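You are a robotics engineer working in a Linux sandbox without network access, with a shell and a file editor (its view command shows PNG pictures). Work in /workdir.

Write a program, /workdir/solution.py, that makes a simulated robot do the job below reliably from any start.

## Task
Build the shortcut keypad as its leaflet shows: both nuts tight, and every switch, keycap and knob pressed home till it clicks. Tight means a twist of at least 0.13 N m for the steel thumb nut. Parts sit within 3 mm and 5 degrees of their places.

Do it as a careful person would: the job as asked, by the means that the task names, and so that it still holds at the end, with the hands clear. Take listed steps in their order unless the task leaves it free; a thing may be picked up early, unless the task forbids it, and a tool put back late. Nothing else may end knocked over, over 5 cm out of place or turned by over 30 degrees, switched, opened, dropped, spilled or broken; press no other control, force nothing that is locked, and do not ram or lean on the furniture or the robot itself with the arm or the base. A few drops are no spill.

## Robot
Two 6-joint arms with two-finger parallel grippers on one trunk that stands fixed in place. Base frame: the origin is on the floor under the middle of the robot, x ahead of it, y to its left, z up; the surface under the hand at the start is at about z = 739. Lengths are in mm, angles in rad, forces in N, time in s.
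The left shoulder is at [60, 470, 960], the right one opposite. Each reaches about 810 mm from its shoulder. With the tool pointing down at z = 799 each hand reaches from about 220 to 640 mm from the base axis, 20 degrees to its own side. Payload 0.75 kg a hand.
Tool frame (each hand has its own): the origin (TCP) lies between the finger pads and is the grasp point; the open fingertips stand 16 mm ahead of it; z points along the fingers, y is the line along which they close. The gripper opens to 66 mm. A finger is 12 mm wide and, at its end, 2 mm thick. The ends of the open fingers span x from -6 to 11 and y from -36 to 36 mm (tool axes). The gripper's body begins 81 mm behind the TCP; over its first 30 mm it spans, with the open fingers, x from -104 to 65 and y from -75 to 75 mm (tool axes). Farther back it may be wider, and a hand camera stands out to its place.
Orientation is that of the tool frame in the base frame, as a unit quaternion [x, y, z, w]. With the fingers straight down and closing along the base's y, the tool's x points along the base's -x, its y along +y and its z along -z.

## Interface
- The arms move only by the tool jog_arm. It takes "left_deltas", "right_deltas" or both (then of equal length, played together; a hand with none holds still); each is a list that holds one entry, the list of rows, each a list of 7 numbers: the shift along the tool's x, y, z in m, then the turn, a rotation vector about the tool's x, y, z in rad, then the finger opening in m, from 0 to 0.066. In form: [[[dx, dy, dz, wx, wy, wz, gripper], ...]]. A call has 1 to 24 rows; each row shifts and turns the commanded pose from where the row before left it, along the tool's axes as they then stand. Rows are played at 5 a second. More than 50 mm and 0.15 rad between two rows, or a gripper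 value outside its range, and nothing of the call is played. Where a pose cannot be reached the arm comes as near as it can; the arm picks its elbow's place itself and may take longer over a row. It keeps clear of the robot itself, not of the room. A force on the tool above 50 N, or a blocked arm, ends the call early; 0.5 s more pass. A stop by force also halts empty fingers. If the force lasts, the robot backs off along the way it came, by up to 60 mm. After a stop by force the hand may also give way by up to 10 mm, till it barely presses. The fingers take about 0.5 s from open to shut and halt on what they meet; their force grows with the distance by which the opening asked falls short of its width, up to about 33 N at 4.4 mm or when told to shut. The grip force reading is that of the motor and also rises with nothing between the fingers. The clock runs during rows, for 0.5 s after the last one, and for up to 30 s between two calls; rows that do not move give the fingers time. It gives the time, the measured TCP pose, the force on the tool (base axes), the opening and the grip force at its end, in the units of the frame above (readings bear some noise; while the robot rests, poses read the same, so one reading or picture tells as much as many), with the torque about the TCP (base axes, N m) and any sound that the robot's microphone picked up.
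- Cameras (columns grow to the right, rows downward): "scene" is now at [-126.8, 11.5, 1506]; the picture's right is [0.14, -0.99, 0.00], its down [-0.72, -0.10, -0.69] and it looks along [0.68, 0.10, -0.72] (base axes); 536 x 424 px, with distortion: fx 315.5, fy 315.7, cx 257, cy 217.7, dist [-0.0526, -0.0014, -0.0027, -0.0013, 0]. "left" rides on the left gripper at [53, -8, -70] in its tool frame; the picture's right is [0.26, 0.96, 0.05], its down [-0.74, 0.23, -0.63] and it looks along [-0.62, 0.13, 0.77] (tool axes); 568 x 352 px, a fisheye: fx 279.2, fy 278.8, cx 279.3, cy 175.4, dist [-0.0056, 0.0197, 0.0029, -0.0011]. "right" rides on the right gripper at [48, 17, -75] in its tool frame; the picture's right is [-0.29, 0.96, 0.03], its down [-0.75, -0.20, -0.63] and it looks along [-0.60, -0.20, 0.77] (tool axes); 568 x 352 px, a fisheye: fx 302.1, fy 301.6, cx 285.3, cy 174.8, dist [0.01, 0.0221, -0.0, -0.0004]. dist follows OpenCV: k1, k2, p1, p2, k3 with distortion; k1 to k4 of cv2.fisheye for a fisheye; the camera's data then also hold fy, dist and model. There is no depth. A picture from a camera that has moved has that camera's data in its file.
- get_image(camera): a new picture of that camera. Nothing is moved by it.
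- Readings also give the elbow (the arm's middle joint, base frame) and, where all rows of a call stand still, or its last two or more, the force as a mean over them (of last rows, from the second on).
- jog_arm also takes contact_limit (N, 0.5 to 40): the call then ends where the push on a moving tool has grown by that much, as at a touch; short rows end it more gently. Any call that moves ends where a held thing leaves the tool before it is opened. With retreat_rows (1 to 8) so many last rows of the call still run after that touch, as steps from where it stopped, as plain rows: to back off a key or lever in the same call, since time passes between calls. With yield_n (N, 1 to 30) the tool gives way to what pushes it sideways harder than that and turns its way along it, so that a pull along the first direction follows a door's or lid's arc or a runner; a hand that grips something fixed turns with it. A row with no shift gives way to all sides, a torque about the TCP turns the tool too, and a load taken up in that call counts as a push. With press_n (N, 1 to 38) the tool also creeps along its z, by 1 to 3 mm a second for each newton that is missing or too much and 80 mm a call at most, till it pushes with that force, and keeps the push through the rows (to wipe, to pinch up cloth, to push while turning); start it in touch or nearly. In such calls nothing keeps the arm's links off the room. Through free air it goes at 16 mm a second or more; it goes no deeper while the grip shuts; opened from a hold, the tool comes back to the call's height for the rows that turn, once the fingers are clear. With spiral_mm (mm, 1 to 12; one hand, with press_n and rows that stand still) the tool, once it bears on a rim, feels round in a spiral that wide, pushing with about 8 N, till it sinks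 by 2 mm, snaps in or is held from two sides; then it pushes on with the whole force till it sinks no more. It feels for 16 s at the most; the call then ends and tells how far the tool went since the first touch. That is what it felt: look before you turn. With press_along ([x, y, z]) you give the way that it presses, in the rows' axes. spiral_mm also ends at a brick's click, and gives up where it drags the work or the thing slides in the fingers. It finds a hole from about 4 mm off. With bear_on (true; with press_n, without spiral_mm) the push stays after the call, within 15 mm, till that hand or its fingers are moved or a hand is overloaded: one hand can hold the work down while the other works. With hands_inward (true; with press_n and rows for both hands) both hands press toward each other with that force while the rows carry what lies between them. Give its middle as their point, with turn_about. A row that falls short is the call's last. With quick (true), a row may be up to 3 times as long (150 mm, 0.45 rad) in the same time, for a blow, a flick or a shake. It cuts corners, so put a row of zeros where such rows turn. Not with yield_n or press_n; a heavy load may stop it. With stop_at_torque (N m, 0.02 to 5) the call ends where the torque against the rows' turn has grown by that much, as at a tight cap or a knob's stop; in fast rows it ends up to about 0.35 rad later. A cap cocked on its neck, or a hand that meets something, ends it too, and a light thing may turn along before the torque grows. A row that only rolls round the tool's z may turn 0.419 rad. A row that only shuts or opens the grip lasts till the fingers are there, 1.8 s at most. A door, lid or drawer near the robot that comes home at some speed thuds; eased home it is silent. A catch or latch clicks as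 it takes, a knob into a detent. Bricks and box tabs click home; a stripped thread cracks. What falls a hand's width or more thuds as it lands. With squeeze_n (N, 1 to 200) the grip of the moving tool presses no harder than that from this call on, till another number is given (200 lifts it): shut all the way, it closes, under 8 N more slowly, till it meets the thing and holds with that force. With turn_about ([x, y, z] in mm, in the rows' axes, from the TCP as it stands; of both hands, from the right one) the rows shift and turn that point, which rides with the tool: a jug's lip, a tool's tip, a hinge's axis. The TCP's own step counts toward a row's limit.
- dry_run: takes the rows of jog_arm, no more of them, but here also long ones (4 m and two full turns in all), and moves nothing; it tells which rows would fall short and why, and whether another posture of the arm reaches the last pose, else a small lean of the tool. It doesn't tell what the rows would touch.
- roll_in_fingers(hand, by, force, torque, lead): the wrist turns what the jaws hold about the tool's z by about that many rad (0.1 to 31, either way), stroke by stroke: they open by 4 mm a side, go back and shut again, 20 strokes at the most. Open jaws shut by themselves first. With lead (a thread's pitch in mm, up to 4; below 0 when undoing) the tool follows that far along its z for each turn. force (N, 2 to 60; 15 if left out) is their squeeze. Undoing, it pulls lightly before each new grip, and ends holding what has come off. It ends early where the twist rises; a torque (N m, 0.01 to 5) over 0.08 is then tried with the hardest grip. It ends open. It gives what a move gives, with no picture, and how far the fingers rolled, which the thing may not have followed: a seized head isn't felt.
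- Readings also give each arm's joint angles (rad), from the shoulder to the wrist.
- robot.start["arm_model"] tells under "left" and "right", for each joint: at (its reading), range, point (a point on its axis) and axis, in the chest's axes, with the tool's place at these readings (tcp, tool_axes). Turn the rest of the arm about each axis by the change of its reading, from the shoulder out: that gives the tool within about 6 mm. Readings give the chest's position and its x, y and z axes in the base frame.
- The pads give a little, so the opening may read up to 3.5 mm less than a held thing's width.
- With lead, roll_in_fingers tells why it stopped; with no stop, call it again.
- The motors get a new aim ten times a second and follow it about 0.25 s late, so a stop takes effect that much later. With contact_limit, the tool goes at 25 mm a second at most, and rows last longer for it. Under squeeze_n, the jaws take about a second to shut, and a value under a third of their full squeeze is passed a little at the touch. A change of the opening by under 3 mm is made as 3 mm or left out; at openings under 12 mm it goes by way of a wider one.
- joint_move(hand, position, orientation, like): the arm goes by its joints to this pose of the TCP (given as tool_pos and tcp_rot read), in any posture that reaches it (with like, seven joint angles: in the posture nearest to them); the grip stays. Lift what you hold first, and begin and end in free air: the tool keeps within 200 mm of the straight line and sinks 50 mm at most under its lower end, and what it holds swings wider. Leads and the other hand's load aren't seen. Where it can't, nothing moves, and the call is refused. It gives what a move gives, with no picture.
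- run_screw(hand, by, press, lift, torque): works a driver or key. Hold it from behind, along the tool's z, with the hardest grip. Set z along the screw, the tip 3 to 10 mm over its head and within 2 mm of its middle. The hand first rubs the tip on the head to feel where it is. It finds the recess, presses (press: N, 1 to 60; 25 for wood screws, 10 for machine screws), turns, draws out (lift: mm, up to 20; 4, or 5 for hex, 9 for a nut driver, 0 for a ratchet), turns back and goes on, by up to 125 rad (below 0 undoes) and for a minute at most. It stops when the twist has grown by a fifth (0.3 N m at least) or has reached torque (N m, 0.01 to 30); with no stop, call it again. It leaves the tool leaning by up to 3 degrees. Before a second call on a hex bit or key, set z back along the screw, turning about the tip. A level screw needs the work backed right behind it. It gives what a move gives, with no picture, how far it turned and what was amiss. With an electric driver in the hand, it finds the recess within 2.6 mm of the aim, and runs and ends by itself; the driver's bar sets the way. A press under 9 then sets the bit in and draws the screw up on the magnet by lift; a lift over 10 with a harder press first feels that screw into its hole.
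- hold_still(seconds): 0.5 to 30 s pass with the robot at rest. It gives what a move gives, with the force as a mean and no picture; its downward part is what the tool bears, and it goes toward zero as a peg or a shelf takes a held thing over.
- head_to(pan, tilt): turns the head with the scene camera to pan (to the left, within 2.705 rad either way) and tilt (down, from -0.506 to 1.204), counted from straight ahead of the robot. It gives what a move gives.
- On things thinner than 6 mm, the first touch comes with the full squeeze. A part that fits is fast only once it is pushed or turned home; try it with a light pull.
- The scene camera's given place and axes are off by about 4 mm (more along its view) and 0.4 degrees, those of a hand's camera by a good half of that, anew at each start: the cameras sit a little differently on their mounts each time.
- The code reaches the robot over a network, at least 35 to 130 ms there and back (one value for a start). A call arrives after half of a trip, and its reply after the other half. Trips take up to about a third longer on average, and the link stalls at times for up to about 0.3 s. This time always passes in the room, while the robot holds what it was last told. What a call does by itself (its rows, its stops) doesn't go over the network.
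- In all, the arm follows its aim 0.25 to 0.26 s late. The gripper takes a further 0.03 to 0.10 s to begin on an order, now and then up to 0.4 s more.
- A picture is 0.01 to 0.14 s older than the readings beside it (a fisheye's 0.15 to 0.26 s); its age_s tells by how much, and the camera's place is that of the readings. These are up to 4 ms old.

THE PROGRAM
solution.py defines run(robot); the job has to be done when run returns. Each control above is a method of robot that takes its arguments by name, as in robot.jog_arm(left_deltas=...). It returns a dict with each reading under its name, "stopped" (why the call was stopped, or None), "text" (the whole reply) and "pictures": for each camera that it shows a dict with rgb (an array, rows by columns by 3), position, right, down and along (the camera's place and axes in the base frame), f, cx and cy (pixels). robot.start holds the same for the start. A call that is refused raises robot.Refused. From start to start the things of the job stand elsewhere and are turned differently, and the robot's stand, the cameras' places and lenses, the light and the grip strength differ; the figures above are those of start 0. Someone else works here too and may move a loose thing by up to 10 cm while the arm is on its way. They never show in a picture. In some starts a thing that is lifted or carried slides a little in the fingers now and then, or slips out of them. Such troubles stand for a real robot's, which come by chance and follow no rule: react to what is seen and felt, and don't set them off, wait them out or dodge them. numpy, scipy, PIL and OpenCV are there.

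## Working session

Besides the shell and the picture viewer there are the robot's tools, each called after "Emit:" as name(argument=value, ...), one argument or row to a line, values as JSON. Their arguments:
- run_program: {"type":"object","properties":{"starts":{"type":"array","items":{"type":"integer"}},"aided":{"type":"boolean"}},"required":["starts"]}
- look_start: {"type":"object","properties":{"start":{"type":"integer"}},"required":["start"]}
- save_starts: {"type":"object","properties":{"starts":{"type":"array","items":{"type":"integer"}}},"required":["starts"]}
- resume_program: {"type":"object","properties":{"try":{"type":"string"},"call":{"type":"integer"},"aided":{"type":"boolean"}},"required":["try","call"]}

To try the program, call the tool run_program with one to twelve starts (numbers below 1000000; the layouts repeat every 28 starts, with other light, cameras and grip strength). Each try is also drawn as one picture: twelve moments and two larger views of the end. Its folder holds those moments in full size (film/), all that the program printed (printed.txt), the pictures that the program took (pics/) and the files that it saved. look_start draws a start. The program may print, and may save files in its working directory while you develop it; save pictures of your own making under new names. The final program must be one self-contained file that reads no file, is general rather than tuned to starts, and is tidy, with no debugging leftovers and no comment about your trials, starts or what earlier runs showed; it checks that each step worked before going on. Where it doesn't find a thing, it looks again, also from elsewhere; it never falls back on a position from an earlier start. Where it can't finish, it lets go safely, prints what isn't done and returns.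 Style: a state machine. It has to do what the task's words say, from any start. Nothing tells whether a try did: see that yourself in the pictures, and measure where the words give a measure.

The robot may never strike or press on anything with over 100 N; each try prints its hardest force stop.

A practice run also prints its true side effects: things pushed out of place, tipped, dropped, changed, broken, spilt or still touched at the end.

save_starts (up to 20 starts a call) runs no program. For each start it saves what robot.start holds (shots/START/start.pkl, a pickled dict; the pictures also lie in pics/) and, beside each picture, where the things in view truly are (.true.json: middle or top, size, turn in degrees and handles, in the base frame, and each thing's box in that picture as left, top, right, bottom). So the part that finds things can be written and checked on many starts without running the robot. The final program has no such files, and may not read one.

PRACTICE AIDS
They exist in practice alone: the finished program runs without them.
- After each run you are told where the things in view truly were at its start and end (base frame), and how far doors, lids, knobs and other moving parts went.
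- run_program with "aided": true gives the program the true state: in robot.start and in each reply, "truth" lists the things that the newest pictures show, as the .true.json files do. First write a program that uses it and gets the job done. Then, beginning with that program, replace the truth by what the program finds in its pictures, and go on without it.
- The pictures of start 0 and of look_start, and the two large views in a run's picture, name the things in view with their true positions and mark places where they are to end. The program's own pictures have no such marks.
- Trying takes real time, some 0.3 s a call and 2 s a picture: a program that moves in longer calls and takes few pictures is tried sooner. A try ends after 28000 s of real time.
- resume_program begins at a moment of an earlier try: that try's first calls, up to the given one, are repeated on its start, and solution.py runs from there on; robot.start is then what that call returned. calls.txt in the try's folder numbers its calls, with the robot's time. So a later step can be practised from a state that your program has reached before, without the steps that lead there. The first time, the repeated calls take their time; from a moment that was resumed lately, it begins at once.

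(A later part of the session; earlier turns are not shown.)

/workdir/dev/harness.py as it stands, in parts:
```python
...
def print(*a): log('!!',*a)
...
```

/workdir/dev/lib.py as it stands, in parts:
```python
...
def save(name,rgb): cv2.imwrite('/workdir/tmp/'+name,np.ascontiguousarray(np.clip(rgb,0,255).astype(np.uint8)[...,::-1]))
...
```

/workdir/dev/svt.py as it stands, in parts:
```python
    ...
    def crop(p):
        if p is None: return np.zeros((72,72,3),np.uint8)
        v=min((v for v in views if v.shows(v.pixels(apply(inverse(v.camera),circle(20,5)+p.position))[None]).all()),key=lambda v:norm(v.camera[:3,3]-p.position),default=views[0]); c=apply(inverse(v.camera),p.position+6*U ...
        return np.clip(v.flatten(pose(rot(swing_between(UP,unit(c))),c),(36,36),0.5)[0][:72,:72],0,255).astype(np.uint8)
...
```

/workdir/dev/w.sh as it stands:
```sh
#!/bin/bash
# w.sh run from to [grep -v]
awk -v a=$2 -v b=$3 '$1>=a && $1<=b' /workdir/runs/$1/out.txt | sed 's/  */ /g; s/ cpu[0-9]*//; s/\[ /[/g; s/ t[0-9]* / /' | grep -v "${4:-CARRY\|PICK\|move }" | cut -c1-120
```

```bash
cd /workdir && cat src/h_job.py | sed -n 401,760p
```

```text
        arm.move(raised(arm.tool, 35), step=10, free=False)
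        cell.inspect(middle)
        cell.inspect(middle + 0.8 * shift)
        self.step.setbacks += 1
        return State.CHOOSE

    def pick(self):
        cell, arm, thing, kind = self.cell, self.arm, self.thing, self.step.kind
        cell.travel(arm, raised(thing.pose @ self.grasp, 45), opening=opening_for(kind))
        seen = self.sees_part()
        arm.move(raised(thing.pose @ self.grasp, 22), step=12)
        if not self.sees_part() and not seen:
            cell.misses.append(thing.pose[:3, 3])
            raise Trouble("it is no longer there")
        arm.settle(raised(thing.pose @ self.grasp, 22), aside=2.0, height=4.0, tries=3)
        arm.move(raised(thing.pose @ self.grasp, 0.5), step=8, free=False)
        self.sees_part()
        tool = thing.pose @ self.grasp
        if arm.miss(tool, PINCH)[2] > -8:
            arm.settle(tool, aside=1.2, height=0.9, tries=8, across=0.4 if kind is SWITCH else 1.2)
        if norm(arm.miss(tool, PINCH)[:3]) > 2.8 + (0 if self.direct else min(self.step.setbacks, 8)):
            cell.blocked.append(tool)
            raise Trouble("the hand does not get down to it")
        self.source = thing.pose
        self.take()
        if self.step.pushes and arm.clicked:        # it sat askew, and the grip has brought it home
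            return State.RECOVER
        if self.sighting:
            cell.forget(self.sighting.position)
        if kind in PUSH_FITS and not self.step.pushes:
            arm.squeeze = LIGHT
        arm.move(raised(arm.tool, 25), step=10, free=False)
        if kind in SMALL_PARTS:
            cell.look_at_work(arm, thing, False)
        return State.CARRY if self.direct else State.SET_DOWN

    def set_down(self):
        cell, arm, thing = self.cell, self.arm, self.thing
        cell.travel(arm, raised(self.target @ inverse(thing.frame), 15))
        cell.look_at_work(arm, thing, False)
        tool, point, arm.squeeze = self.target @ inverse(thing.frame), thing.frame[:3, 3], FIRM
        arm.move(raised(tool, 3), step=5)
        arm.peck(tool, point, 3)
        position = thing.pose[:3, 3]
        self.let_go()
        if self.step.kind in SMALL_PARTS:
            cell.inspect(position)
        self.step.setbacks += 0.5
        return State.RECOVER if self.target is self.source else State.CHOOSE

    def viewing_shift(self):
        """How far beside its place a board is best held for the camera to see the keypad past it."""
        arm, keypad = self.arm, self.keypad
        view, hull = self.cell.look_at_work(arm, self.thing, False), self.cell.hull(arm)

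        def cost(shift):
            tool = arm.chain.pulled_in(shifted(self.seat_pose(self.step.kind.rim + 20), shift))
            shown = view.share_shown(inverse(tool @ arm.mount) @ keypad.pose, keypad.shape.points * keypad.scale)
            return (min(arm.chain.strain(tool), 3) + self.room.intrusion(apply(tool, hull)) + norm(shift) / 40) / 20 - np.sqrt(shown)

        return min((keypad.pose[:3, 1] * across for across in spaced(60, 20)), key=cost)

    def carry(self):
        cell, arm, kind = self.cell, self.arm, self.step.kind
        aside = self.viewing_shift() if kind in BOARDS else 0
        cell.travel(arm, shifted(self.seat_pose(kind.rim + 26), aside))
        cell.look_at_work(arm, self.thing)
        arm.squeeze = FIRM
        arm.move(shifted(self.seat_pose(kind.rim + (18 if kind in BOARDS else 9)), aside), step=12)
        purple = cell.purple_share(self.look_at_seat())
        if self.on_top and purple is not None and self.step.setbacks < 5 and (purple < 0.1 if kind is PLATE else purple > 0.4):
            raise Trouble("the board that goes under it is gone")
        return State.THREAD if kind in BOARDS else {NUT: State.START_THREAD, SWITCH: State.REGRIP}.get(kind, State.SEAT)

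    def thread(self):
        """Brings a board's holes onto the studs, the one that the camera sees first."""
        cell, arm, board, keypad, kind = self.cell, self.arm, self.thing, self.keypad, self.step.kind
        near, far = sorted(STUDS, key=lambda stud: apply(board.frame, np.r_[stud, 0])[0])
        hole = np.r_[near, 0] * keypad.scale

        def over(height):
            dip = pose(rot([0, 0.022 * np.sign(near[0]), 0]))
            return keypad.at(*near, height) @ dip @ pose(position=-hole) @ inverse(board.frame)

        def height(stud):
            return self.height_of(board.at(*stud)[:3, 3])

        arm.move(over(kind.rim + 16), step=12)
        arm.settle(over(kind.rim + 16), apply(board.frame, hole), 1.5, 4.0, 3)
        arm.move(over(kind.rim + 5), step=6)
        arm.settle(over(kind.rim + 5), apply(board.frame, hole), 0.7, 3.0, 4)
        for attempt in range(6):
            cell.look_at_work(arm, board, False)
            way = (-1) ** attempt
            if height(near) > kind.rim - 1.8:
                arm.feel_about(over(kind.rim), apply(board.frame, hole), 3 + 0.3 * attempt, 0.014, 0.012 * way)
            elif height(far) > kind.rim - 2.5:
                arm.feel_about(raised(arm.tool, kind.rim - height(far)), PINCH, 2, 0.004, 0, 0.035 * way)
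            else:
                break
        else:
            raise Trouble("it does not go onto the studs")
        keypad.frame = level(np.r_[board.pose[:2, 3], keypad.frame[2, 3]], yaw_of(board.pose))
        arm.move(self.seat_pose(kind.home), step=2, free=False)
        self.step.placed = True
        self.let_go(60)
        keypad.loosen(4 * cell.NUDGE)
        return State.CHECK

    def regrip(self):
        """A switch is carried deep in the fingers. To be fitted, it is stood on a corner of its hole and taken higher up."""
        arm, keypad, thing = self.arm, self.keypad, self.thing
        point, corner, bias = thing.frame[:3, 3], keypad.pose[:3, :3] @ [3.4, 3.4, 0], np.zeros(3)
        for _ in range(5):
            arm.peck(shifted(self.seat_pose(SWITCH.rim), corner + bias), point, 5)
            self.look_at_seat()
            miss = arm.miss(shifted(self.seat_by_touch(self.height_of(thing.pose[:3, 3])), corner), point)[:2]
            if norm(miss) < 1.4:
                break
            bias[:2] += 0.6 * miss
        frame = level([*thing.pose[:2, 3], keypad.at(0, 0, SWITCH.rim)[2, 3]], yaw_of(thing.pose))
        arm.release()
        thing.relocate(frame, [1, 1, 0.3, 0.01, 0.01, 0.02])
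        lowest = apply(self.grasp, PINCH)[2] - 4 * abs(self.grasp[2, 0])
        self.grasp = raised(self.grasp, SWITCH.holds[-1][2, 3] * keypad.scale - lowest)
        arm.move(thing.pose @ self.grasp, step=3, free=False)
        if not self.sees_part(0.3):
            raise Trouble("it did not stay upright")
        arm.settle(thing.pose @ self.grasp, aside=1.2, height=0.8, across=0.7)
        self.take()
        self.look_at_seat()
        return State.SEAT

    def seat_by_touch(self, touch):
        """The tool's pose on the rim, where the held part seemed to be at this height: that tells the depth that the camera can't."""
        arm, rim = self.arm, self.step.kind.rim
        sight = unit(arm.tool[:3, :3] @ (self.thing.frame[:3, 3] - arm.mount[:3, 3]))
        return shifted(self.seat_pose(touch), np.clip(rim - touch, -3, 3) * sight * [0.8, 0.8, 0])

    def seat(self):
        """Touches down beside the seat, then feels for it until the part sinks deeper than there."""
        arm, kind = self.arm, self.step.kind
        point, arm.clicked = self.thing.frame[:3, 3], False
        highest = kind.rim + (1.5 if kind is SWITCH else 6)       # any higher, a switch stands on its peg

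        def height(joints):
            return min(self.height_of(apply(arm.true_forward(joints)[0], point)), highest)

        for beside in ([0, 3.2, 0], [0, -3.6, 0], [3.6, 0, 0]):
            arm.peck(shifted(self.seat_pose(kind.rim), self.keypad.pose[:3, :3] @ beside), point, 5 if kind is SWITCH else 3)
            on_rim, bias = arm.joints, np.zeros(3)
            for attempt in range(5):
                self.look_at_seat()
                on_rim = max(on_rim, arm.joints, key=height)
                target, sunk = self.seat_by_touch(height(on_rim)), height(on_rim) - height(arm.joints)
                if arm.clicked or sunk > 1.15 and norm(arm.miss(target, point)[:2]) < 2:
                    self.step.placed = True
                    return State.ROCK if kind is SWITCH and sunk < 2.8 and not arm.clicked else State.PRESS
                arm.peck(shifted(target, bias), point, 3)
                bias[:2] = np.clip(bias[:2] + 0.6 * arm.miss(target, point)[:2], -3, 3)
                if height(on_rim) - height(arm.joints) < 1.8 and self.holding():
                    arm.feel_about(target, point, 3, 0.010, 0.008 * (-1) ** attempt)
            arm.move(raised(arm.tool, 10), step=5, free=False)
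        raise Trouble("it does not sink into its seat")

    def rock(self):
        """A switch that stays high stands on its peg; tilting it brings the peg over the circuit board's hole."""
        self.arm.rock(apply(self.thing.frame, 4.5 * UP), 0.13, 7)
        return State.PRESS

    def press_till_click(self, point, most):
        arm, start, force = self.arm, self.arm.tool, 2
        while not arm.clicked and force < most and arm.force < 43 + 2 * self.step.setbacks and norm(arm.miss(start, point)[:2]) < 5:
            force += 6 if force < 26 else 4
            arm.press(point, force - 2, force)
        arm.press(point, *np.geomspace(force, 1, 4)[1:])

    def press(self):
        self.press_till_click(self.thing.frame[:3, 3], 26)
        self.let_go()
        return State.CHECK

    def fingertips_on(self, arm, spot, leans, partner_at=None):
        """Sets the shut fingertips on a spot of the keypad, and gives their point that touches it."""
        lean, tool = plan_push(self.cell, arm, self.keypad.at(*spot)[:3, 3], leans, partner_at)
        self.cell.go(arm, raised(tool, 14), opening=0)
        self.cell.look_at_work(arm)
        point = PINCH + [min(25 * lean, 4.5), 0, 0]
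        tool = placed(tool[:3, :3], point, self.keypad.at(*spot)[:3, 3])
        arm.move(raised(tool, 3), step=6)
        arm.settle(raised(tool, 3), point, 0.8, 1.5)
        arm.peck(tool, point, 3)
        return point

    def push_home(self):
        """Pushes the part down with the shut fingertips; a switch is rocked first, so that its peg finds the board's hole."""
        arm = self.arm = self.cell.nearest_arm(self.thing.pose[:3, 3])
        top = self.height_of(self.thing.pose[:3, 3]) + self.step.kind.height
        self.cell.park(arm.partner)
        point = self.fingertips_on(arm, (*self.step.place, top), np.arange(0, 0.8, 0.1))
        if self.step.kind is SWITCH:
            arm.feel_about(arm.tool, point, 4, 0.008, 0.008)
        self.press_till_click(point, 42)
        arm.move(raised(arm.tool, 35), step=10, free=False)
        if not arm.clicked:
            self.step.pushes += 1
            self.step.placed = self.step.pushes % 2 == 1       # after every second push in vain it is taken out again
            raise Trouble("it did not click")
        return State.TICK_OFF

    def start_thread(self):
        """Feels the nut onto its stud and gives it a first turn. It may catch at once, so it is not taken away again."""
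        arm, point = self.arm, self.thing.frame[:3, 3]
        target, self.step.placed = self.seat_pose(NUT.rim), True
        for attempt in range(5):
            arm.peck(target, point, 3)
            arm.feel_about(target, point, 3, 0.010, 0.008 * (-1) ** attempt)
            self.cell.look_at_work(arm, self.thing)
            target = self.seat_by_touch(self.height_of(self.thing.pose[:3, 3]) + 0.7)
            if norm(arm.miss(target, point)[:2]) < 1.1 + 0.3 * attempt:
                break
        arm.roll(arm.roll_left)
        self.let_go()
        return State.CHECK

    def tighten(self):
        """Runs the nut down stroke by stroke, while the other hand keeps the keypad from turning along."""
        cell, keypad, place = self.cell, self.keypad, self.step.place
        arm = self.arm = cell.nearest_arm(keypad.at(*place)[:3, 3])
        point, height = np.array([1.0, 0.0, PINCH[2]]), self.height_of(self.thing.pose[:3, 3])
        turn = hand(heading(keypad.at(*place)[:3, 3] - arm.chain.shoulder) + ROLL)
        rolled, firm, sound = 0.0, 0, True

        def hold():
            return placed(turn, point, keypad.at(*place, max(height - 0.08 * rolled, NUT.home) + 2.2)[:3, 3])

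        cell.park(arm)
        far_end = (-0.72 * place[0], 6, PLATE_TOP)
        arm.partner.press(self.fingertips_on(arm.partner, far_end, np.arange(0.4, 0.8, 0.1), hold()[:3, 3]), 6, 14)
        cell.go(arm, raised(hold(), 18), opening=26)
        cell.look_at_work(arm)
        arm.move(hold(), step=8)
        while firm < 4 and rolled < 55:
            stride = 0.2 if firm else 0.4 if arm.twist > 0.1 or height < NUT.home + 1.5 else 0.8
            if arm.opening == 0 and (arm.roll_left < stride - 0.2 or not sound):
                arm.grip(26)
                arm.roll(arm.roll_left - 2 * ROLL)
            if arm.opening:
                arm.settle(hold(), point, 1.0, 1.0, 4)
                arm.grip(0)
            if not self.holding():
                raise Trouble("the fingers have come off it")
            arm.roll(stride)
            rolled += stride
            sound = arm.gap > NUT.width * keypad.scale - 1.4      # else it is rolling out of the fingers
            firm += sound * sum(arm.twist > twist for twist in (TIGHT + 0.04, TIGHT + 0.11))
            self.step.fast = firm >= 3
        arm.grip(26)
        for each in (arm, arm.partner):
            each.move(cell.cruising(each, each.tool), step=10, free=False)
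        if not self.step.fast:
            raise Trouble("it does not get tight")
        return State.CHECK

    def check(self):
        """A part that has clicked is home; for the others two looks tell whether they sit at their place."""
        cell, keypad, thing, step, kind = self.cell, self.keypad, self.thing, self.step, self.step.kind
        if self.arm.clicked and kind in PUSH_FITS:
            return State.TICK_OFF

        def nearest_place():
            return np.r_[step.place, np.clip(self.height_of(thing.pose[:3, 3]), kind.home, kind.home if step.fast else kind.rim - 1.5)]

        bare, place = keypad.shape, nearest_place()
        views = [cell.view_of(keypad.at(*place)[:3, 3], 190 if kind in BOARDS else 150, turn, 0.1, arm=self.arm)
                 for turn in (-0.6, 0.6)]
        keypad.shape, thing.shape = union(bare, kind.shape.at(*place)), kind.shape.behind(bare.at(*-place))
        seen = [keypad.watch(view, cell.NUDGE, support=0.4, in_view=0.1) for view in views]
        thing.relocate(keypad.at(*place), [1.0, 1.0, 2.5, 0.03, 0.03, 0.03])
        seen += [thing.track(view, 0.4) for view in views]
        keypad.shape, thing.shape = bare, kind.shape
        corners = thing.scale * kind.shape.points
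        misses = apply(inverse(keypad.at(*nearest_place())) @ thing.pose, corners) - corners
        higher = 1.8 + 0.3 * step.setbacks if kind is NUT and step.fast else 5
        if sum(seen) < 3 or norm(misses / [2.5, 2.5, 5]).max() > 1 or misses[:, 2].mean() > higher:
            step.placed, step.fast = False, kind in BOARDS
            raise Trouble("it does not sit at its place")
        return State.TICK_OFF if step.fast else State.TIGHTEN if kind is NUT else State.PUSH_HOME

    def tick_off(self):
        step, kind = self.step, self.step.kind
        self.on_top = (step, self.cell.boards.pop(kind), self.keypad.shape) if kind in BOARDS else None
        self.keypad.shape = union(self.keypad.shape, kind.shape.at(*step.place, kind.home))
        self.steps.remove(step)
        self.arm.clicked = self.arm.partner.clicked = False
        if kind in SMALL_PARTS:
            self.fitted.append(step)
        return State.SURVEY if kind is PLATE else State.CHOOSE

    def recover(self):
        """Frees the hands and makes sure of the keypad; a part that is still held goes back to where it lay."""
        cell, held = self.cell, self.thing and self.thing.holder and self.holding() and not self.step.placed
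        for arm in cell.arms:
            if not (held and arm is self.arm):
                arm.grip(max(arm.opening, arm.gap + 7))
            arm.move(cell.cruising(arm, arm.tool), step=10, free=False)
        if held:
            self.target = self.source if self.direct else self.target
            return State.SET_DOWN
        if self.thing and self.thing.holder:
            self.thing.relocate(self.thing.pose, cell.SLIP)
        if len(cell.palettes) < 2:
            return State.LOOK_ROUND
        self.placed_for, board = None, cell.boards.get(self.step.kind)
        if self.on_top and not self.step.placed:
            return State.RECHECK
        if board and not self.step.placed:
            cell.locate(board)
        if not (board and cell.covers(self.keypad, apply(board.pose, board.shape.points))):
            cell.locate(self.keypad)
        if self.step.placed or self.step.pushes and self.arm.clicked:
            return State.CHECK if self.step in self.steps else State.CHOOSE
        if self.sighting and self.sighting not in cell.sightings:
            self.sighting = None
            cell.inspect(self.thing.pose[:3, 3])
        return State.CHOOSE

    def recheck(self):
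        """The top board may have been moved off the keypad, so its step is taken up again."""
        step, board, below = self.on_top
        self.keypad.shape = below.behind(step.kind.shape.at(*step.place, step.kind.home))
        self.cell.finds(self.keypad)
        self.keypad.shape, self.cell.boards[step.kind] = below, board
        self.step, self.thing, self.on_top, self.sighting = step, board, None, None
        self.steps.insert(0, step)
        return State.CHECK

    def finish(self):
        if self.steps:
            print("Not done:", ", ".join(map(str, self.steps)))
        self.state = None
        for arm in self.cell.arms:
            arm.grip(max(arm.opening, arm.gap + 7))
            self.cell.park(arm)


def run(robot):
    Job(robot).run()
```

```bash
cd /workdir && cat dev/where.py; python dev/where.py 067_start118 "pink keycap" 2>&1 | tail -12; grep '!!' runs/067_start118/out.txt; tail -25 runs/067_start118/out.txt | cut -c1-200; ls runs/067_start118
```

```text
# where.py run : things whose true place jumps between pictures
import sys; sys.path.insert(0,'/workdir/dev')
from lib import *
last=None; run,name=sys.argv[1:3]
for n,kw,r in load_rec(run,False):
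    if isinstance(r,dict) and r.get('truth'):
        N=r['n']; s=[(t['name'],[int(v) for v in t['centre']],int(t['yaw']),int(t['tilt'])) for t in r['truth'] if name in t['name']]
        if s and (last is None or len(s)!=len(last) or max(np.abs(np.subtract(a[1],b[1])).max() for a,b in zip(s,last))>float((sys.argv+[8])[3])): print(N,s); last=s
print('last truth',N)
0 [('pink keycap', [277, -69, 742], -180, 0)]
960 [('pink keycap', [277, -69, 766], 180, 0)]
962 [('pink keycap', [437, 71, 806], 88, 4)]
964 [('pink keycap', [435, 71, 786], 87, 4)]
966 [('pink keycap', [438, 71, 777], 87, 4)]
last truth 1245
1207 t1956    press 1.0 [-0.7 -0.3 26.9 -0.1  0.7 -0.2] [-8.5, 9.6, 3.9]
1210 t1961 CHECK knob 1 cpu228
1210 t1961   sits [-0.1 -0.8 26.9 -0.4  0.6 59.8] None
1210 t1961 FIND knob 2 cpu228
1217 t1974   inspect knob 0.92 tip0.0 [ 544.7 -153.     0.1] col1 -0.10
1217 t1974 PLAN right direct lean 0.20 at [ 545. -153.  760.] hind 0.00
1217 t1974 PICK knob 2 cpu232
1225 t1987    gap 15.4
1227 t1988   at [ -39.4 -144.6   24.3   -0.4   -1.6  -22.5] None
1227 t1988 CARRY knob 2 cpu232
1229 t1991   at [ 0.3  0.6 64.4 -0.1 -0.3 -0.3] None
1231 t1993   at [ 0.1  0.2 49.1 -0.1 -0.4 -0.4] None
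1231 t1993 SEAT knob 2 cpu233
1233 t1996   at [ 1.  -2.2 39.2 -0.8 -0.7  0.1] None
1235 t1999   at [-0.5 -0.  37.1 -0.  -0.4 -0. ] None
1235 t1999 PRESS knob 2 cpu234
1236 t2001    press 8 [-1.1  0.1 32.9  0.1 -0.4 -0. ] [-0.5, -1.4, 6.1]
1237 t2002    press 14 [-0.8  0.1 32.7  0.  -0.5 -0.1] [7.4, 8.0, 14.7]
1238 t2003    >> heard: snap
1238 t2003    press 20 [-1.4  0.1 26.2 -0.1 -0.3  0.1] [11.5, 12.4, 14.0]
1239 t2005    press 1.0 [-1.5 -0.1 26.3 -0.1 -0.3  0.1] [-5.9, -6.1, 5.9]
1242 t2008 CHECK knob 2 cpu235
1242 t2008   sits [  1.4  -0.7  26.3   0.4  -0.2 150.1] None
1242 t2008 FINISH knob 2 cpu235
1245 t2014 END
calls.txt
dbg
film
film.png
out.txt
pics
printed.txt
rec.pkl
solution.py
```

```bash
cd /workdir && cat dev/col5.py; cat dev/insp.py; cat dev/rp.py; cat dev/harness.py
```

```text
import pickle,glob,numpy as np
np.set_printoptions(precision=2,suppress=True,linewidth=200)
norm=lambda v:np.linalg.norm(v,axis=-1)
N=['pink','orange','yellow','red','green','blue','white']
CAN=np.array([[0.0, 1.39, 0.45], [0.0, 1.82, 1.39], [0.0, 0.55, 1.44], [0.0, 2.59, 1.26], [1.37, 0.0, 0.97], [1.72, 1.72, 0.0], [0.0, 0.06, 0.07]])
W=np.array([2.5,3.5,1.8])
D=[x for f in sorted(glob.glob('/workdir/tmp/c4_*.pkl')) for x in pickle.load(open(f,'rb')) if x['score']>0.45]
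for x in pickle.load(open('/workdir/tmp/col.pkl','rb')):
    k=len(x['cols'])
    if x['name'] in N: D.append({**x,'paper':[x['paper']]*k,'keys':[x['keys']]*k,'how':'old','w':[1]*k,'n':0})
def dark(c,q=2): c=c.astype(float); return np.median(c[np.argsort(c.sum(1))[:len(c)//q]],0)
for x in D:
    x['K']=[k[[norm(k-c).argmin() for c in CAN]] for k in x['keys']]; x['y']=N.index(x['name']); x['c']=np.array([dark(c) for c in x['cols']])
D=[x for x in D if x["c"].max(1).min()>20 and (x["how"]!="old" or norm(x["keys"][0]-CAN[x["y"]]).argmin()==x["k"])]
def hs(lack):
    # lack: (max-c)/max
    c=1-lack; a=c[...,0]-(c[...,1]+c[...,2])/2; b=(c[...,1]-c[...,2])*0.866
    return np.degrees(np.arctan2(b,a)),lack.max(-1)
if __name__=='__main__':
    import cv2
    im=np.full((2,2,380,620,3),255,np.uint8); CO=[(255,0,255),(0,140,255),(0,210,210),(0,0,255),0,0,(150,150,150)]
    def pt(r,c,h,s,col,m=-1,z=2): cv2.circle(im[r,c],(int((h+50)*5),int(370-s*380)),z,col,m)
    for r in (0,1):
      for c in (0,1):
        for h in range(-40,80,20): cv2.line(im[r,c],((h+50)*5,0),((h+50)*5,380),(220,220,220)); cv2.putText(im[r,c],str(h),((h+50)*5,378),0,0.4,0)
        for s in np.arange(0,1,.2): cv2.line(im[r,c],(0,int(370-s*380)),(620,int(370-s*380)),(220,220,220)); cv2.putText(im[r,c],'%.1f'%s,(0,int(370-s*380)),0,0.4,0)
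    for x in D:
        if x['y'] in (4,5): continue
        b=x['c']/np.array(x['paper']); lack=1-b/b.max(1,keepdims=True); w=np.array(x['w'])*np.clip(260-x['c'].max(1),5,35)
        h,s=hs(np.average(lack,0,w)); kh,ks=hs(x['K'][0][x['y']]/W); r=int(x['kind']=='keycap')
        z=(1,5) if x['run'][-3:] in ('142','129') else (-1,2)
        pt(r,0,h,s,CO[x['y']],*z); pt(r,0,kh,ks,(0,0,0),-1,1)
        if x['y']!=6: pt(r,1,h-kh+hs(CAN[x['y']]/W)[0],s-ks+hs(CAN[x['y']]/W)[1],CO[x['y']],*z)
    cv2.imwrite('/workdir/tmp/m.png',np.vstack([np.hstack(list(r)) for r in im]))
# re-evaluates recorded inspections: insp.py run calls...
exec(open('/workdir/dev/rp.py').read())
import re
def inspections(run,want=()):
    S=sorted(int(os.path.basename(f).split('_')[1]) for f in glob.glob(f'/workdir/runs/{run}/dbg/state_*.pkl'))
    for l in open(f'/workdir/runs/{run}/out.txt').read().split('\n'):
        m=re.match(r'(\d+) .*inspect (\D+) \S+ tip\S+ \[(.*?)\]',l)
        if not m or want and int(m.group(1)) not in want: continue
        n=int(m.group(1)); p=np.array(m.group(3).split(),float)
        j=replay(run,min([a for a in S if a>=n] or S[-1:])); C=ROBOT.C
        V=[view_at(j,k) for k in [k for k in sorted(C) if k<=n and C[k][0]=='get_image'][-3:]]
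        lo,hi=(SWITCH.home,KEYCAP.rim) if j.cell.covers(j.keypad,p+[0,0,j.room.bench]) else (0,3)
        ts=sorted(((abs(k-n),t['name'],t['tilt']) for k in range(n-40,n+20) if k in C for t in C[k][2].get('truth') or [] if norm(np.array(t['centre'][:2])-p[:2])<16 and t['size'][0]<25))
        yield n,l[l.index('inspect')+8:],j,V,np.r_[p[:2],j.room.bench+np.clip(p[2],lo,hi)],ts[0][1:] if ts else None
def detail(s,top=3):
    for m in sorted(s.matches.values(),key=lambda m:m.unlike.min())[:top]: builtins.print('    ',m.lie.kind.name,m.lie.tip,'score %.2f'%m.score,np.array([f.support for f in m.fits]),np.array([f.in_view for f in m.fits]),m.unlike,m.frame[:3,3].round())
if __name__=='__main__':
    for n,l,j,V,p,t in inspections(sys.argv[1],set(map(int,sys.argv[2:]))):
        s=j.cell.sighting(V,p,True,True); builtins.print(n,l,'=>',desc(s),t); detail(s)
        builtins.print('     left',np.array([unexplained(v,s.best.lie.shape,resized(inverse(v.camera)@s.best.frame,1/j.keypad.scale),apply(inverse(v.camera),s.position+7*UP)/j.keypad.scale) for v in V]))
# offline replay: feeds recorded replies to a saved job state (valid while the calls' kinds stay the same)
exec(open('/workdir/dev/off.py').read())
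for _f in ('rec','harness'): exec(compile(open(f'/workdir/dev/{_f}.py').read(),_f,'exec'))
class Done(Exception): pass
_RECS={}
def calls_of(run):
    if run not in _RECS: _RECS.clear(); _RECS[run]={r['n']:(n,kw,r) for n,kw,r in load_rec(run,False) if isinstance(r,dict)}
    return _RECS[run]
class Replay:
    class Refused(Exception): pass
    def __init__(s,run,n): s.C=calls_of(run); s.n=n; s.t=0; s.truth=None; s.fits=[]
    def put(s,name,kw,r): s.fits.append((kw,r))
    def __getattr__(s,name):
        if name.startswith('__'): raise AttributeError(name)
        def f(**kw):
            s.n+=1; n,_,r=s.C[s.n]
            if n!=name: raise Done((s.n,n,name))
            s.t=r.get('t',s.t); s.truth=r.get('truth') or s.truth
            return {**r,'pictures':{k:{**c,'rgb':cv2.imdecode(c['png'],1)} for k,c in r['pictures'].items()}}
        return f
def replay(run,call,tag='*'):
    global ROBOT,OUT,JOB
    ROBOT=Replay(run,call); OUT=sys.stdout if os.environ.get("V") else open(os.devnull,"w"); JOB=load_state(run,call,tag); return JOB
def view_at(job,n):
    C=ROBOT.C; arm=next(a for a in job.cell.arms if a.side==C[n][1]['camera']); m=max(k for k in C if k<n and C[k][0]=='jog_arm')
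    arm.note(C[m][2]); ROBOT.n=n-1; return job.cell.look(arm)
def states(run,tag): return sorted(int(f.split('_')[-1-len(tag.split('_'))]) for f in glob.glob(f'/workdir/runs/{run}/dbg/state_*[0-9]_{tag}.pkl'))
def survey_views(run,k=0):
    a=states(run,'SURVEY')[k]; b=min(n for n in states(run,'CHOOSE') if n>a); j=replay(run,b,'CHOOSE'); C=ROBOT.C
    V=[]
    for n in range(a+1,b+1):
        if C[n][0]=='get_image': V.append(view_at(j,n)); V[-1].n=n
    return j,V
def upgrade(j):
    r=j.room
    if getattr(r,'modem',None) is None: r.note_leaflet(r.leaflet,r.leaflet_width)
    return j
Thing.last_seen=None; Step.pushes=0
Step.others=None
Step.sweeps=0
# ---- dev harness (after rec.py)
import builtins, traceback
OUT=None; ROBOT=None
def log(*a):
    builtins.print(ROBOT.n,'t%.0f'%ROBOT.t,*a,file=OUT,flush=True)
def print(*a): log('!!',*a)
_KINDS={k.name:k for k in BOARDS+SMALL_PARTS}
class _P(pickle.Pickler):
    def persistent_id(s,o):
        if o is ROBOT: return ('robot',)
        if isinstance(o,Kind): return ('kind',o.name)
        if isinstance(o,Lie): return ('lie',o.kind.name,o.kind.lies.index(o))
        if isinstance(o,State): return ('state',o.name)
        if isinstance(o,(Fit,View)): return ('none',)
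        if isinstance(o,type) and globals().get(o.__name__) is o and o.__module__==Rec.__module__: return ('g',o.__name__)
        return None
class _U(pickle.Unpickler):
    def persistent_load(s,p): return {'robot':lambda:ROBOT,'kind':lambda:_KINDS[p[1]],'lie':lambda:_KINDS[p[1]].lies[p[2]],'state':lambda:State[p[1]],'none':lambda:None,'g':lambda:globals()[p[1]]}[p[0]]()
import gzip
def save_state(obj,tag=''):
    with gzip.open('dbg/state_%d_%s.pkl'%(ROBOT.n,tag),'wb',1) as f: _P(f).dump(obj)
def load_state(run,call,tag='*'):
    import glob
    if ROBOT: ROBOT.n=call
    return _U(gzip.open(sorted(glob.glob(f'/workdir/runs/{run}/dbg/state_{call}_{tag}.pkl'),key=os.path.getmtime)[0],'rb')).load()
def begin(robot):
    global OUT,ROBOT
    OUT=open('out.txt','w'); ROBOT=Rec(robot); os.makedirs('dbg',exist_ok=True); return ROBOT
DEG=np.array([1,1,1,57.3,57.3,57.3])
def tru(name,near=None):
    c=[t for t in ROBOT.truth or [] if name in t['name']]
    if near is not None: c=sorted((t for t in c if norm(np.array(t['centre'])-near)<40),key=lambda t:norm(np.array(t['centre'])-near))
    return c[0] if c else None
def true_pose(t): return level([*t['centre'][:2],t['foot_top_z'][0]],np.radians(t['yaw']))
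def brief(t): return t and '| %s %d %d z%d yaw%d tilt%d'%(t['name'][:9],*t['centre'][:2],t['foot_top_z'][0]-(tru('keypad base') or t)['foot_top_z'][0],t['yaw'],t['tilt'])
def _wrap(cls,name,after):
    f=getattr(cls,name)
    def g(self,*a,**k):
        r=f(self,*a,**k)
        if ROBOT: after(self,r,*a,**k)
        return r
    setattr(cls,name,g)
def _fit(self,f,view):
    nm='keypad' if self is JOB.keypad else 'tips' if not self.of_kit else 'part' if self is JOB.cell.part else 'board'
    if f.support>0:
        if JOB.state.name not in ('LOOK_ROUND','SURVEY') and (f.support<0.5 or f.surprise>2.5): log('   fit',nm,'s%.2f v%.2f m%.1f'%(f.support,f.in_view,f.surprise),(f.change*DEG).round(1))
        ROBOT.put('fit',{'n':ROBOT.n,'name':nm,'s':f.support},(view.pixels(apply(f.pose,f.points)).astype(np.float32),f.hits.astype(np.float32)))
_wrap(Thing,'fit',_fit)
def _move(self,r,*t,**k):
    m=self.miss(t[-1],PINCH)
    if JOB.state and norm(m[:3])>4 and JOB.state.name not in ('LOOK_ROUND','SURVEY','FIND') or norm(m[:3])>12: log('   move',self.side,t[-1][:3,3].round(),'miss',m[:3].round(1))
_wrap(Arm,'move',_move)
_wrap(Arm,'settle',lambda s,r,t,point=PINCH,*a,**k:r or log('   unsettled',s.miss(t,point)))
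_wrap(Arm,'grip',lambda s,r,o:o==0 and JOB.state.name!="TIGHTEN" and log("   gap",s.gap))
_wrap(Arm,'press',lambda s,r,p,*f:log('   press',f[-1],where(),s.reply[s.side+'_contact_force']))
_wrap(Arm,'roll',lambda s,r,a:s.twist>0.1 and log('   twist q%.2f %.3f gap %.1f'%(s.joints[5],s.twist,s.gap)))
def where():
    j=JOB; k=j.keypad
    return (pose_vector(inverse(k.at(*j.step.place)@j.target)@j.thing.pose)*DEG/[1,1,k.scale,1,1,1]).round(1)
def _work(self,r,arm,held=None,k=1):
    if held:
        j=JOB; t=tru({'switch':'key switch'}.get(j.step.kind.name,j.step.kind.name),held.pose[:3,3])
        log('  at',where(),*([(apply(inverse(j.keypad.at(*s)),held.at(*s)[:3,3])/held.scale).round(1) for s in STUDS] if j.step.kind in BOARDS else []),brief(t))
_wrap(Cell,'look_at_work',_work)
def desc(s): return '%s %.2f tip%.1f %s col%d %.2f'%(s.best.lie.kind.name,s.best.score,s.best.lie.tip,(s.position-[0,0,JOB.room.bench]).round(1),s.best.unlike.argmin()+1,s.doubt)
_wrap(Cell,'inspect',lambda c,s,*a:log('  inspect',desc(s)))
def instrument(job,until=None):
    global JOB
    JOB=job
    for st in State:
        def make(f,st):
            def g(self):
                if st.name in ('CHOOSE','PLAN','CARRY','REGRIP','SEAT','THREAD','START_THREAD','TIGHTEN','PUSH_HOME','PRESS','SLIDE','RECOVER','SURVEY','SET_DOWN','CHECK','SWEEP'): save_state(self,st.name)
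                u=until and until(self)
                if isinstance(u,State): return u
                if u or os.path.exists('/workdir/STOP'): return None
                if st.name not in ('CHOOSE','PLAN','TICK_OFF'): log(st.name,self.step,'cpu%.0f'%time.process_time())
                try: r=f(self)
                finally:
                    if st.name=='CHECK': log('  sits',(pose_vector(inverse(self.keypad.at(*self.step.place))@self.thing.pose)*DEG/[1,1,self.keypad.scale,1,1,1]).round(1),brief(tru(self.step.kind.name.replace('switch','key switch') if self.step.kind is SWITCH else self.step.kind.name,self.thing.pose[:3,3])))
                if st.name=='PLAN' and r==State.PICK:
                    P=self.thing.pose@self.grasp
                    log('PLAN',self.arm.side,'direct' if self.direct else 'via %s'%self.target[:2,3].round(),'lean %.2f'%np.arcsin(-P[2,0]),'at',P[:3,3].round(),'hind %.2f'%self.room.hindrance(P,hand_points(opening_for(self.step.kind))))
                if st.name=='SURVEY':
                    L=self.loose_parts(); log(' parts',len(L),'of',len(self.cell.sightings),'missing',[str(s) for s in self.steps if s.kind in SMALL_PARTS and s not in L],'worst %.2f'%max([0]+[v.unlike(s) for s,v in L.items()]),'scale %.3f'%self.keypad.scale)
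                if st.name=='TICK_OFF' and self.step.setbacks>0.6: log('!! done',self.step,self.step.setbacks)
                if st.name=='MAKE_ROOM': log(' keypad',self.keypad.pose[:2,3].round(),'->',self.goal[:2,3].round())
                return r
            return g
        setattr(Job,st.name.lower(),make(getattr(Job,st.name.lower()),st))
def drive(job,until=None):
    instrument(job,until)
    try: job.run()
    except Exception: log('!! CRASH',traceback.format_exc())
    log('END')
def resume(robot,run,call,tag='*'):
    robot=begin(robot); job=load_state(run,call,tag)
    for a in job.cell.arms: c=a.clicked; a.note(robot.start); a.clicked=c
    return job
Arm.clicked=False
Thing.last_seen=None; Step.pushes=0
Step.others=None
Arm.squeeze=200
Step.sweeps=0
Job.on_top=None
```

```bash
cd /workdir && ls runs/067_start118/film; grep -n -A22 '^95[0-9] .*PICK keycap' runs/067_start118/out.txt | cut -c1-170; python -c "
from PIL import Image
im=Image.open('runs/067_start118/film.png'); print(im.size)"
```

```text
00_0s.png
01_49s.png
02_104s.png
03_202s.png
04_320s.png
05_496s.png
06_702s.png
07_912s.png
08_1127s.png
09_1393s.png
10_1720s.png
11_2014s.png
(1280, 1000)
```

```bash
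cd /workdir && bash dev/w.sh 067_start118 945 1010 | cut -c1-170; python -c "
from PIL import Image
im=Image.open('runs/067_start118/film.png'); im.crop((0,540,1280,1000)).save('tmp/m.png')"
```

```text
949 inspect keycap 0.71 tip0.0 [270.7 -68.6 1.3] col1 0.38
949 PLAN left direct lean 0.10 at [274. -69. 756.] hind 0.04
959 gap 17.0
961 at [148.8 -150.1 23.6 -3.5 2.3 92. ] | pink keyc 277 -69 z25 yaw180 tilt0
963 fit keypad s0.60 v0.49 m3.0 [0.3 -2.1 -0.2 -0.1 0.1 -0.6]
963 at [0. 2.3 63.3 0.2 -0. 0.7] | pink keyc 437 71 z63 yaw88 tilt4
965 at [0.5 0.4 43.5 0. -0.2 0.2] | pink keyc 435 71 z44 yaw87 tilt4
965 SEAT keycap 1
966 >> heard: snap
967 at [0.4 3.6 33.9 0.8 -0.1 -0.1] | pink keyc 438 71 z35 yaw87 tilt4
967 PRESS keycap 1
968 press 1.0 [-0.1 3. 33.7 0.8 0. -0.1] [2.9, -2.4, 10.9]
971 CHECK keycap 1
971 sits [-0.1 3. 33.7 0.8 0. -0.1] | pink keyc 445 71 z25 yaw86 tilt41
971 FIND keycap 2
979 inspect keycap 0.83 tip0.0 [538.4 -27.9 -0.6] col2 0.37
979 PLAN right direct lean 0.50 at [538. -29. 757.] hind 0.00
989 gap 16.8
991 at [-67.3 -115.8 25.8 0.2 1.5 -41.9] | orange ke 544 -26 z26 yaw45 tilt1
993 at [-0.6 1.1 59.2 0.1 0.2 0. ] | orange ke 432 48 z58 yaw87 tilt2
995 at [1.8 -0.3 46.6 -0.1 -0.4 -0. ] | orange ke 433 50 z46 yaw87 tilt2
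995 SEAT keycap 2
997 at [0.2 -3.2 35.3 -1.2 -0.3 0.1] | orange ke 436 48 z35 yaw87 tilt2
999 at [-0.4 0.2 32.9 -0.1 -0.4 -0. ] | orange ke 432 47 z33 yaw87 tilt2
999 PRESS keycap 2
1000 >> heard: snap
1000 press 8 [-0. 0.5 31.8 -0.1 -0.5 -0.1] [7.4, 9.2, 10.2]
1001 press 1.0 [-0.1 0.4 31.9 -0. -0.6 -0.3] [-4.1, -4.8, 4.5]
1004 CHECK keycap 2
1004 sits [0.1 -0.4 31.9 0.9 -0. 179.7] | orange ke 433 48 z32 yaw87 tilt0
1004 FIND keycap 3
```

View /workdir/tmp/m.png

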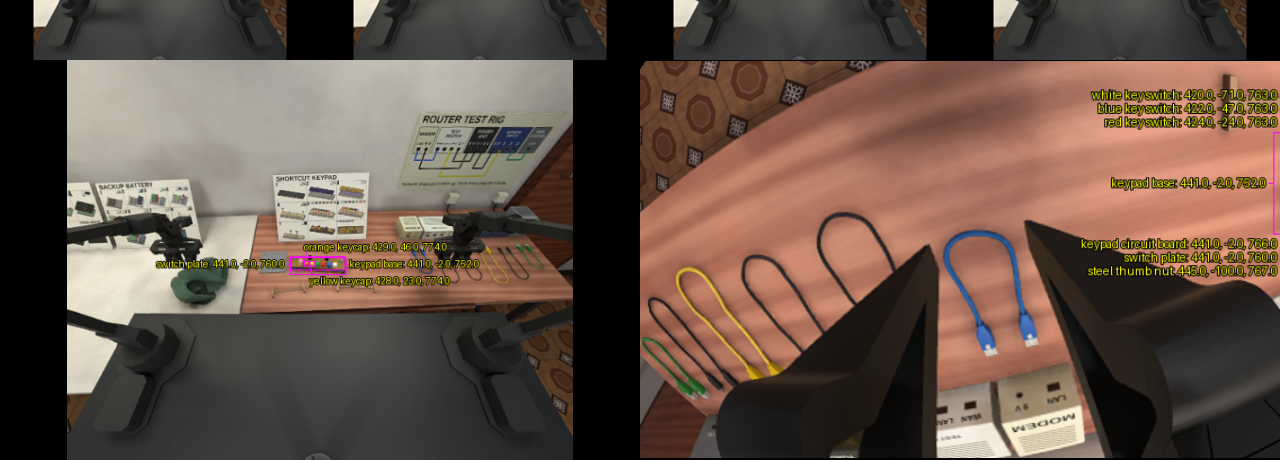

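```bash
cd /workdir && grep -n 'heard\|SEAT' runs/067_start118/out.txt | cut -d: -f2- | cut -c1-60 | paste - - | head -24; python dev/where.py 067_start118 "pink key switch" 0.9 | tail -12; cat dev/calls.py | head -20
```

```text
676 t1096 SEAT switch 1 cpu134	685 t1111    >> heard: snap
687 t1114    >> heard: pop	721 t1165 SEAT switch 2 cpu140
727 t1177    >> heard: snap	765 t1232 SEAT switch 3 cpu145
770 t1242    >> heard: snap	806 t1296 SEAT switch 4 cpu151
811 t1307    >> heard: snap	847 t1358 SEAT switch 5 cpu158
854 t1376    >> heard: snap	889 t1427 SEAT switch 6 cpu164
897 t1444    >> heard: snap	933 t1499 SEAT switch 7 cpu172
938 t1510    >> heard: snap	965 t1560 SEAT keycap 1 cpu178
966 t1562    >> heard: snap	995 t1606 SEAT keycap 2 cpu184
1000 t1614    >> heard: snap	1026 t1653 SEAT keycap 3 cpu190
1031 t1660    >> heard: snap	1057 t1703 SEAT keycap 4 cpu197
1062 t1711    >> heard: snap	1086 t1748 SEAT keycap 5 cpu203
1090 t1759    >> heard: snap	1119 t1805 SEAT keycap 6 cpu210
1142 t1856    >> heard: snap	1169 t1895 SEAT keycap 7 cpu219
1174 t1902    >> heard: snap	1200 t1946 SEAT knob 1 cpu227
1206 t1955    >> heard: snap	1231 t1993 SEAT knob 2 cpu233
1238 t2003    >> heard: snap	
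802 [('pink key switch', [436, 70, 765], -90, 0)]
811 [('pink key switch', [436, 69, 765], -91, 0)]
854 [('pink key switch', [436, 70, 765], -91, 0)]
883 [('pink key switch', [435, 70, 765], -91, 0)]
895 [('pink key switch', [435, 71, 765], -92, 0)]
928 [('pink key switch', [434, 71, 765], -93, 0)]
966 [('pink key switch', [434, 71, 763], -94, 0)]
1125 [('pink key switch', [433, 71, 763], -94, 0)]
1131 [('pink key switch', [433, 70, 763], -94, 0)]
1136 [('pink key switch', [432, 69, 763], -95, 0)]
1206 [('pink key switch', [431, 70, 763], -94, 0)]
last truth 1245
import sys; sys.path.insert(0,'/workdir/dev')
from lib import *
run,rg=sys.argv[1:3]; a,b=map(int,rg.split('-'))
for n,kw,r in load_rec(run,False):
    if isinstance(r,dict) and a<=r['n']<=b:
        B=next((t for t in r.get('truth') or [] if t['name']=='keypad base'),None); B=B and (B['centre'],B['yaw'],B['tilt'])
        if n=='get_image': p=r['pictures'][kw['camera']]; print(r['n'],'pic',np.round(p['position'],1),p.get('age_s'),B)
        elif n=='jog_arm':
            s=list(kw)[0].split('_')[0]; rows=np.array(kw[s+'_deltas'][0]); print(r['n'],'t',r['t'],s,len(rows),'rows',(rows[:,:6].sum(0)*1e3).round(1),'->',r[s+'_tool_pos'],r[s+'_contact_force'],r[s+'_finger_gap'],B)
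```

```bash
cd /workdir && sed -n 150,363p src/b_arm.py
```

```text
        self.chain = Chain(robot.start["arm_model"][side], np.round(robot.start["chest position"]))
        self.errors = np.zeros(24)
        self.block = estimate.add(self, self.DOUBT)
        self.clicked, self.partner = False, None
        self.note(robot.start)
        self.bracket = inverse(self.read_pose) @ camera_pose(robot.start["pictures"][side])
        self.believe(self.joints - 0.75 * self.droop(self.joints))
        self.last_seen_from = self.joints
        self.opening, self.squeeze = WIDE, FIRM

    def correct(self, change):
        self.errors = self.errors + change
        self.chain.reach = REACH - 60 * self.errors[2]

    def note(self, reply):
        side = self.side
        self.reply = reply
        self.read_pose = pose(Rotation.from_quat(reply[side + "_tcp_rot"]).as_matrix(), reply[side + "_tool_pos"])
        self.joints = self.chain.solve(self.read_pose, np.array(reply[side + "_joint angles"])[JOINTS])
        self.gap = reply[side + "_finger_gap"]
        self.twist = -self.read_pose[:3, 2] @ reply[side + "_torque"]
        self.force = norm(reply[side + "_contact_force"])
        self.clicked |= any(sound in str(reply.get("heard")) for sound in ("snap", "click"))

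    def note_picture(self, picture):
        """The small errors that depend on the posture fade as the arm moves on."""
        self.joints = self.chain.solve(camera_pose(picture) @ inverse(self.bracket), self.joints)
        kept = np.exp(-0.005 - norm(self.joints - self.last_seen_from) / 0.8)
        self.errors[self.DRIFT] *= kept
        self.estimate.loosen(self.block[self.DRIFT], self.DOUBT[self.DRIFT] * np.sqrt(1 - kept ** 2), kept)
        self.last_seen_from = self.joints

    def levers(self, joints):
        """How much the hand's weight bears on each joint."""
        tool, motion = self.chain.forward(joints)
        return -(motion[2] - 0.74 * WRIST * np.cross(motion[3:].T, tool[:3, 2])[:, 2]) / 500

    def joint_error(self, joints):
        return self.errors[self.OFFSET] + self.errors[self.DRIFT] + self.errors[self.SAG] * self.levers(joints)

    def true_forward(self, joints):
        return self.chain.forward(joints + self.joint_error(joints))

    @property
    def tool(self):
        return self.true_forward(self.joints)[0]

    @property
    def mount(self):
        return self.bracket @ small_pose(self.errors[self.MOUNT])

    def droop(self, joints):
        return self.DROOP * self.levers(joints)

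    def aim_for(self, joints, lead):
        """The aim that draws the joints to these angles; lead is 1 or -1 for a joint that has to move that way."""
        droop = self.droop(joints)
        return joints - droop + np.clip(lead, -1, 1) * (self.SLACK + 0.56 * np.abs(droop))

    def believe(self, aim, learning=0.2):
        """The robot doesn't tell its commanded pose; this sets where it is taken to be."""
        self.aim, self.learning = aim.clip(*self.chain.limits), learning
        self.command = self.chain.forward(self.aim)[0]

    def rows_to(self, aim, opening):
        """The rows that bring the command to these joint angles."""
        moves, aim = aim is not self.aim, aim.clip(*self.chain.limits)
        step = pose_vector(inverse(self.command) @ self.chain.forward(aim)[0]) * moves
        if norm(step[:3]) > 48 or norm(step[3:]) > 0.145:
            return self.rows_to((self.aim + aim) / 2, opening) + self.rows_to(aim, opening)
        step = np.r_[step[:3].round(1), step[3:].round(4)]
        self.command, self.aim, self.opening = self.command @ small_pose(step), aim, float(np.clip(opening, 0, WIDE))
        return [[*(step[:3] / 1000).tolist(), *step[3:].tolist(), self.opening / 1000]]

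    def jog(self, rows, partner_rows=None):
        """After a stop, or where a row fell short, the robot has set its command anew."""
        moving = {self: rows, self.partner: partner_rows}
        try:
            reply = self.robot.jog_arm(**{arm.side + "_deltas": [own] for arm, own in moving.items() if own}, squeeze_n=self.squeeze)
        except self.robot.Refused as refusal:
            reply = {**self.reply, "stopped": str(refusal)}
        for arm, own in moving.items():
            arm.note(reply)
            if reply["stopped"] or own and "out of reach" in reply["text"]:
                arm.believe(arm.joints - 0.5 * arm.droop(arm.joints), 1.0)
        if reply["stopped"]:
            raise Trouble(f"the {self.side} arm was stopped: {reply['stopped']}")

    def play(self, aims, opening=None):
        opening, aims = self.opening if opening is None else opening, list(aims)
        while aims:
            rows = []
            while aims and len(rows) <= 20:
                rows += self.rows_to(aims.pop(0), opening)
            self.jog(rows)

    @property
    def roll_left(self):
        """How far the tool can still roll clockwise."""
        return ROLL + self.chain.sign * self.joints[5]

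    def roll(self, angle):
        """Rolls the tool about its z, which the last joint does alone."""
        count = max(1, int(np.ceil(abs(angle) / 0.41)))
        turn = round(angle / count, 4)
        self.believe(self.chain.solve(self.command @ pose(rot_z(count * turn)),
                                      self.aim - np.eye(6)[5] * self.chain.sign * count * turn), self.learning)
        self.jog([[0, 0, 0, 0, 0, turn, self.opening / 1000]] * count)

    def aims_along(self, tools):
        """The aims that lead the tool through these poses, and the joint angles that it should end at."""
        joints, aims, lead = self.joints, [], np.zeros(6)
        for tool in tools:
            true = self.chain.solve(self.chain.pulled_in(tool), joints + self.joint_error(joints))
            last, joints = joints, true - self.joint_error(true)
            lead = np.clip(lead + (joints - last) / 0.002, -1, 1)
            aims.append(self.aim_for(joints, lead))
        return aims + aims[-1:], joints

    def move(self, *targets, step=30.0, opening=None, free=True):
        """Goes through the poses on straight lines. In free air, what the joints end up short by is learnt."""
        aims, joints = self.aims_along(tool for start, end in zip((self.tool, *targets), targets)
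                                       for tool in self.chain.between(start, end, step, end is targets[-1]))
        self.play(aims, opening)
        if free:
            self.believe(self.aim + self.learning * np.clip(self.joints - joints, -0.03, 0.03))

    def miss(self, target, point):
        """How far a point of the tool is from where the target pose has it, and the turn about z that is missing."""
        tool = self.tool
        return np.r_[apply(target, point) - apply(tool, point), rotvec(target[:3, :3] @ tool[:3, :3].T)[2]]

    def motion(self, point):
        """The Jacobian of a point of the tool."""
        tool, motion = self.true_forward(self.joints)
        motion[:3] += np.cross(motion[3:].T, tool[:3, :3] @ point).T
        return motion

    def trim(self, point):
        """The joint steps that make up for each part of a miss."""
        steps = np.zeros((6, 4))
        steps[self.TRIMMING] = np.linalg.inv(self.motion(point)[[0, 1, 2, 5]][:, self.TRIMMING])
        return steps

    def settle(self, target, point=PINCH, aside=0.7, height=1.0, tries=6, across=np.inf):
        """Trims the pose with as few joints as will do. Across is the line along which the fingers close."""
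        for _ in range(tries):
            if norm(swing_between(self.tool[:3, 2], target[:3, 2])) > 0.03:
                self.move(target, step=6)
            miss = self.miss(target, point)
            if norm(miss[:2]) < aside and abs(miss[2]) < height and abs(miss[:2] @ target[:2, 1]) < across:
                return True
            miss[2] *= abs(miss[2]) > 0.7 * height
            step = self.trim(point) @ miss
            step[1] *= miss[2] != 0
            wanted = self.joints + step
            self.play([self.aim_for(wanted, step / [1, 5e-4, 1, 2e-3, 2e-3, 2e-3])] * 2)
            error = self.joints - wanted
            self.believe(self.aim + 0.3 * error * (np.abs(step) > 5e-4) + error[2] * self.FOLDING)
        return False

    def bearing_down(self, target, point, force):
        """The aim with which a point of the tool, at its place in the target pose, pushes straight down."""
        joints = self.joints + self.trim(point) @ self.miss(target, point)
        torques = -self.motion(point)[2] * force
        return self.aim_for(joints, torques / 200) + torques / self.STIFFNESS

    def press(self, point, *forces):
        self.play([self.bearing_down(self.tool, point, force) for force in (*forces, forces[-1])])

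    def peck(self, target, point, lift):
        """Lifts a point of the tool over its place in the target pose and lets it sink through there, barely pushing."""
        joints = self.joints + self.trim(point) @ self.miss(raised(target, lift), point)
        above = self.aim_for(joints, (joints - self.joints) / 0.002)
        heights = [*np.arange(lift - 1, -3, -1.0), -3, -3]
        self.play([above, above] + [self.bearing_down(raised(target, z), point, 0.5 + 0.5 * (z < -1.5)) for z in heights])

    def feel_about(self, target, point, depth, zigzag, sweep, roll=0.0):
        """Bears lightly on a rim and moves the wrist to and fro, so that a point of the tool finds its hole."""
        trim = self.trim(point)
        joints = self.joints + trim @ self.miss(target, point)
        middle = self.aim_for(joints, np.eye(6)[1]) + [0, -trim[1, 2] * depth, 0.001 * depth, 0, 0, 0]
        strokes = [middle + [0, 0, 0, sweep * along, zigzag * (-1) ** i, roll * along]
                   for i, along in enumerate(np.linspace(-1, 1, 9))]
        self.play([*np.repeat([middle, *strokes], 2, 0), middle])

    def rub(self, point, tools, force):
        """Goes through the poses while a point of the tool pushes down."""
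        self.play(self.aims_along(tools)[0] - self.motion(point)[2] * force / self.STIFFNESS)

    def rock(self, point, tilt, force):
        """Leans the tool all round on a point of it, while that pushes down."""
        start = self.tool
        swings = [tilt * np.clip(3.5 - abs(angle - 3.5), 0, 0.7) / 0.7 * rot_z(1.15 * angle)[0] for angle in np.arange(0, 7.1, 0.35)]
        tools = [placed(rot(swing) @ start[:3, :3], point, apply(start, point)) for swing in swings]
        self.rub(point, [tool for tool in tools if self.chain.strain(tool) < np.inf or tool is tools[-1]], force)

    def grip(self, opening):
        self.squeeze = FIRM
        self.play([self.aim], opening)

    def release(self):
        """Eases the grip before it opens, or the pads would flick a light thing over."""
        opening, self.squeeze = self.gap + 7, 1
        self.play([self.aim] * 2)
        self.play([self.aim], opening)
        self.squeeze = FIRM


def camera_pose(picture):
    axes = np.stack([picture["right"], picture["down"], picture["along"]], 1)
    return pose(Rotation.from_matrix(axes).as_matrix(), picture["position"])
```

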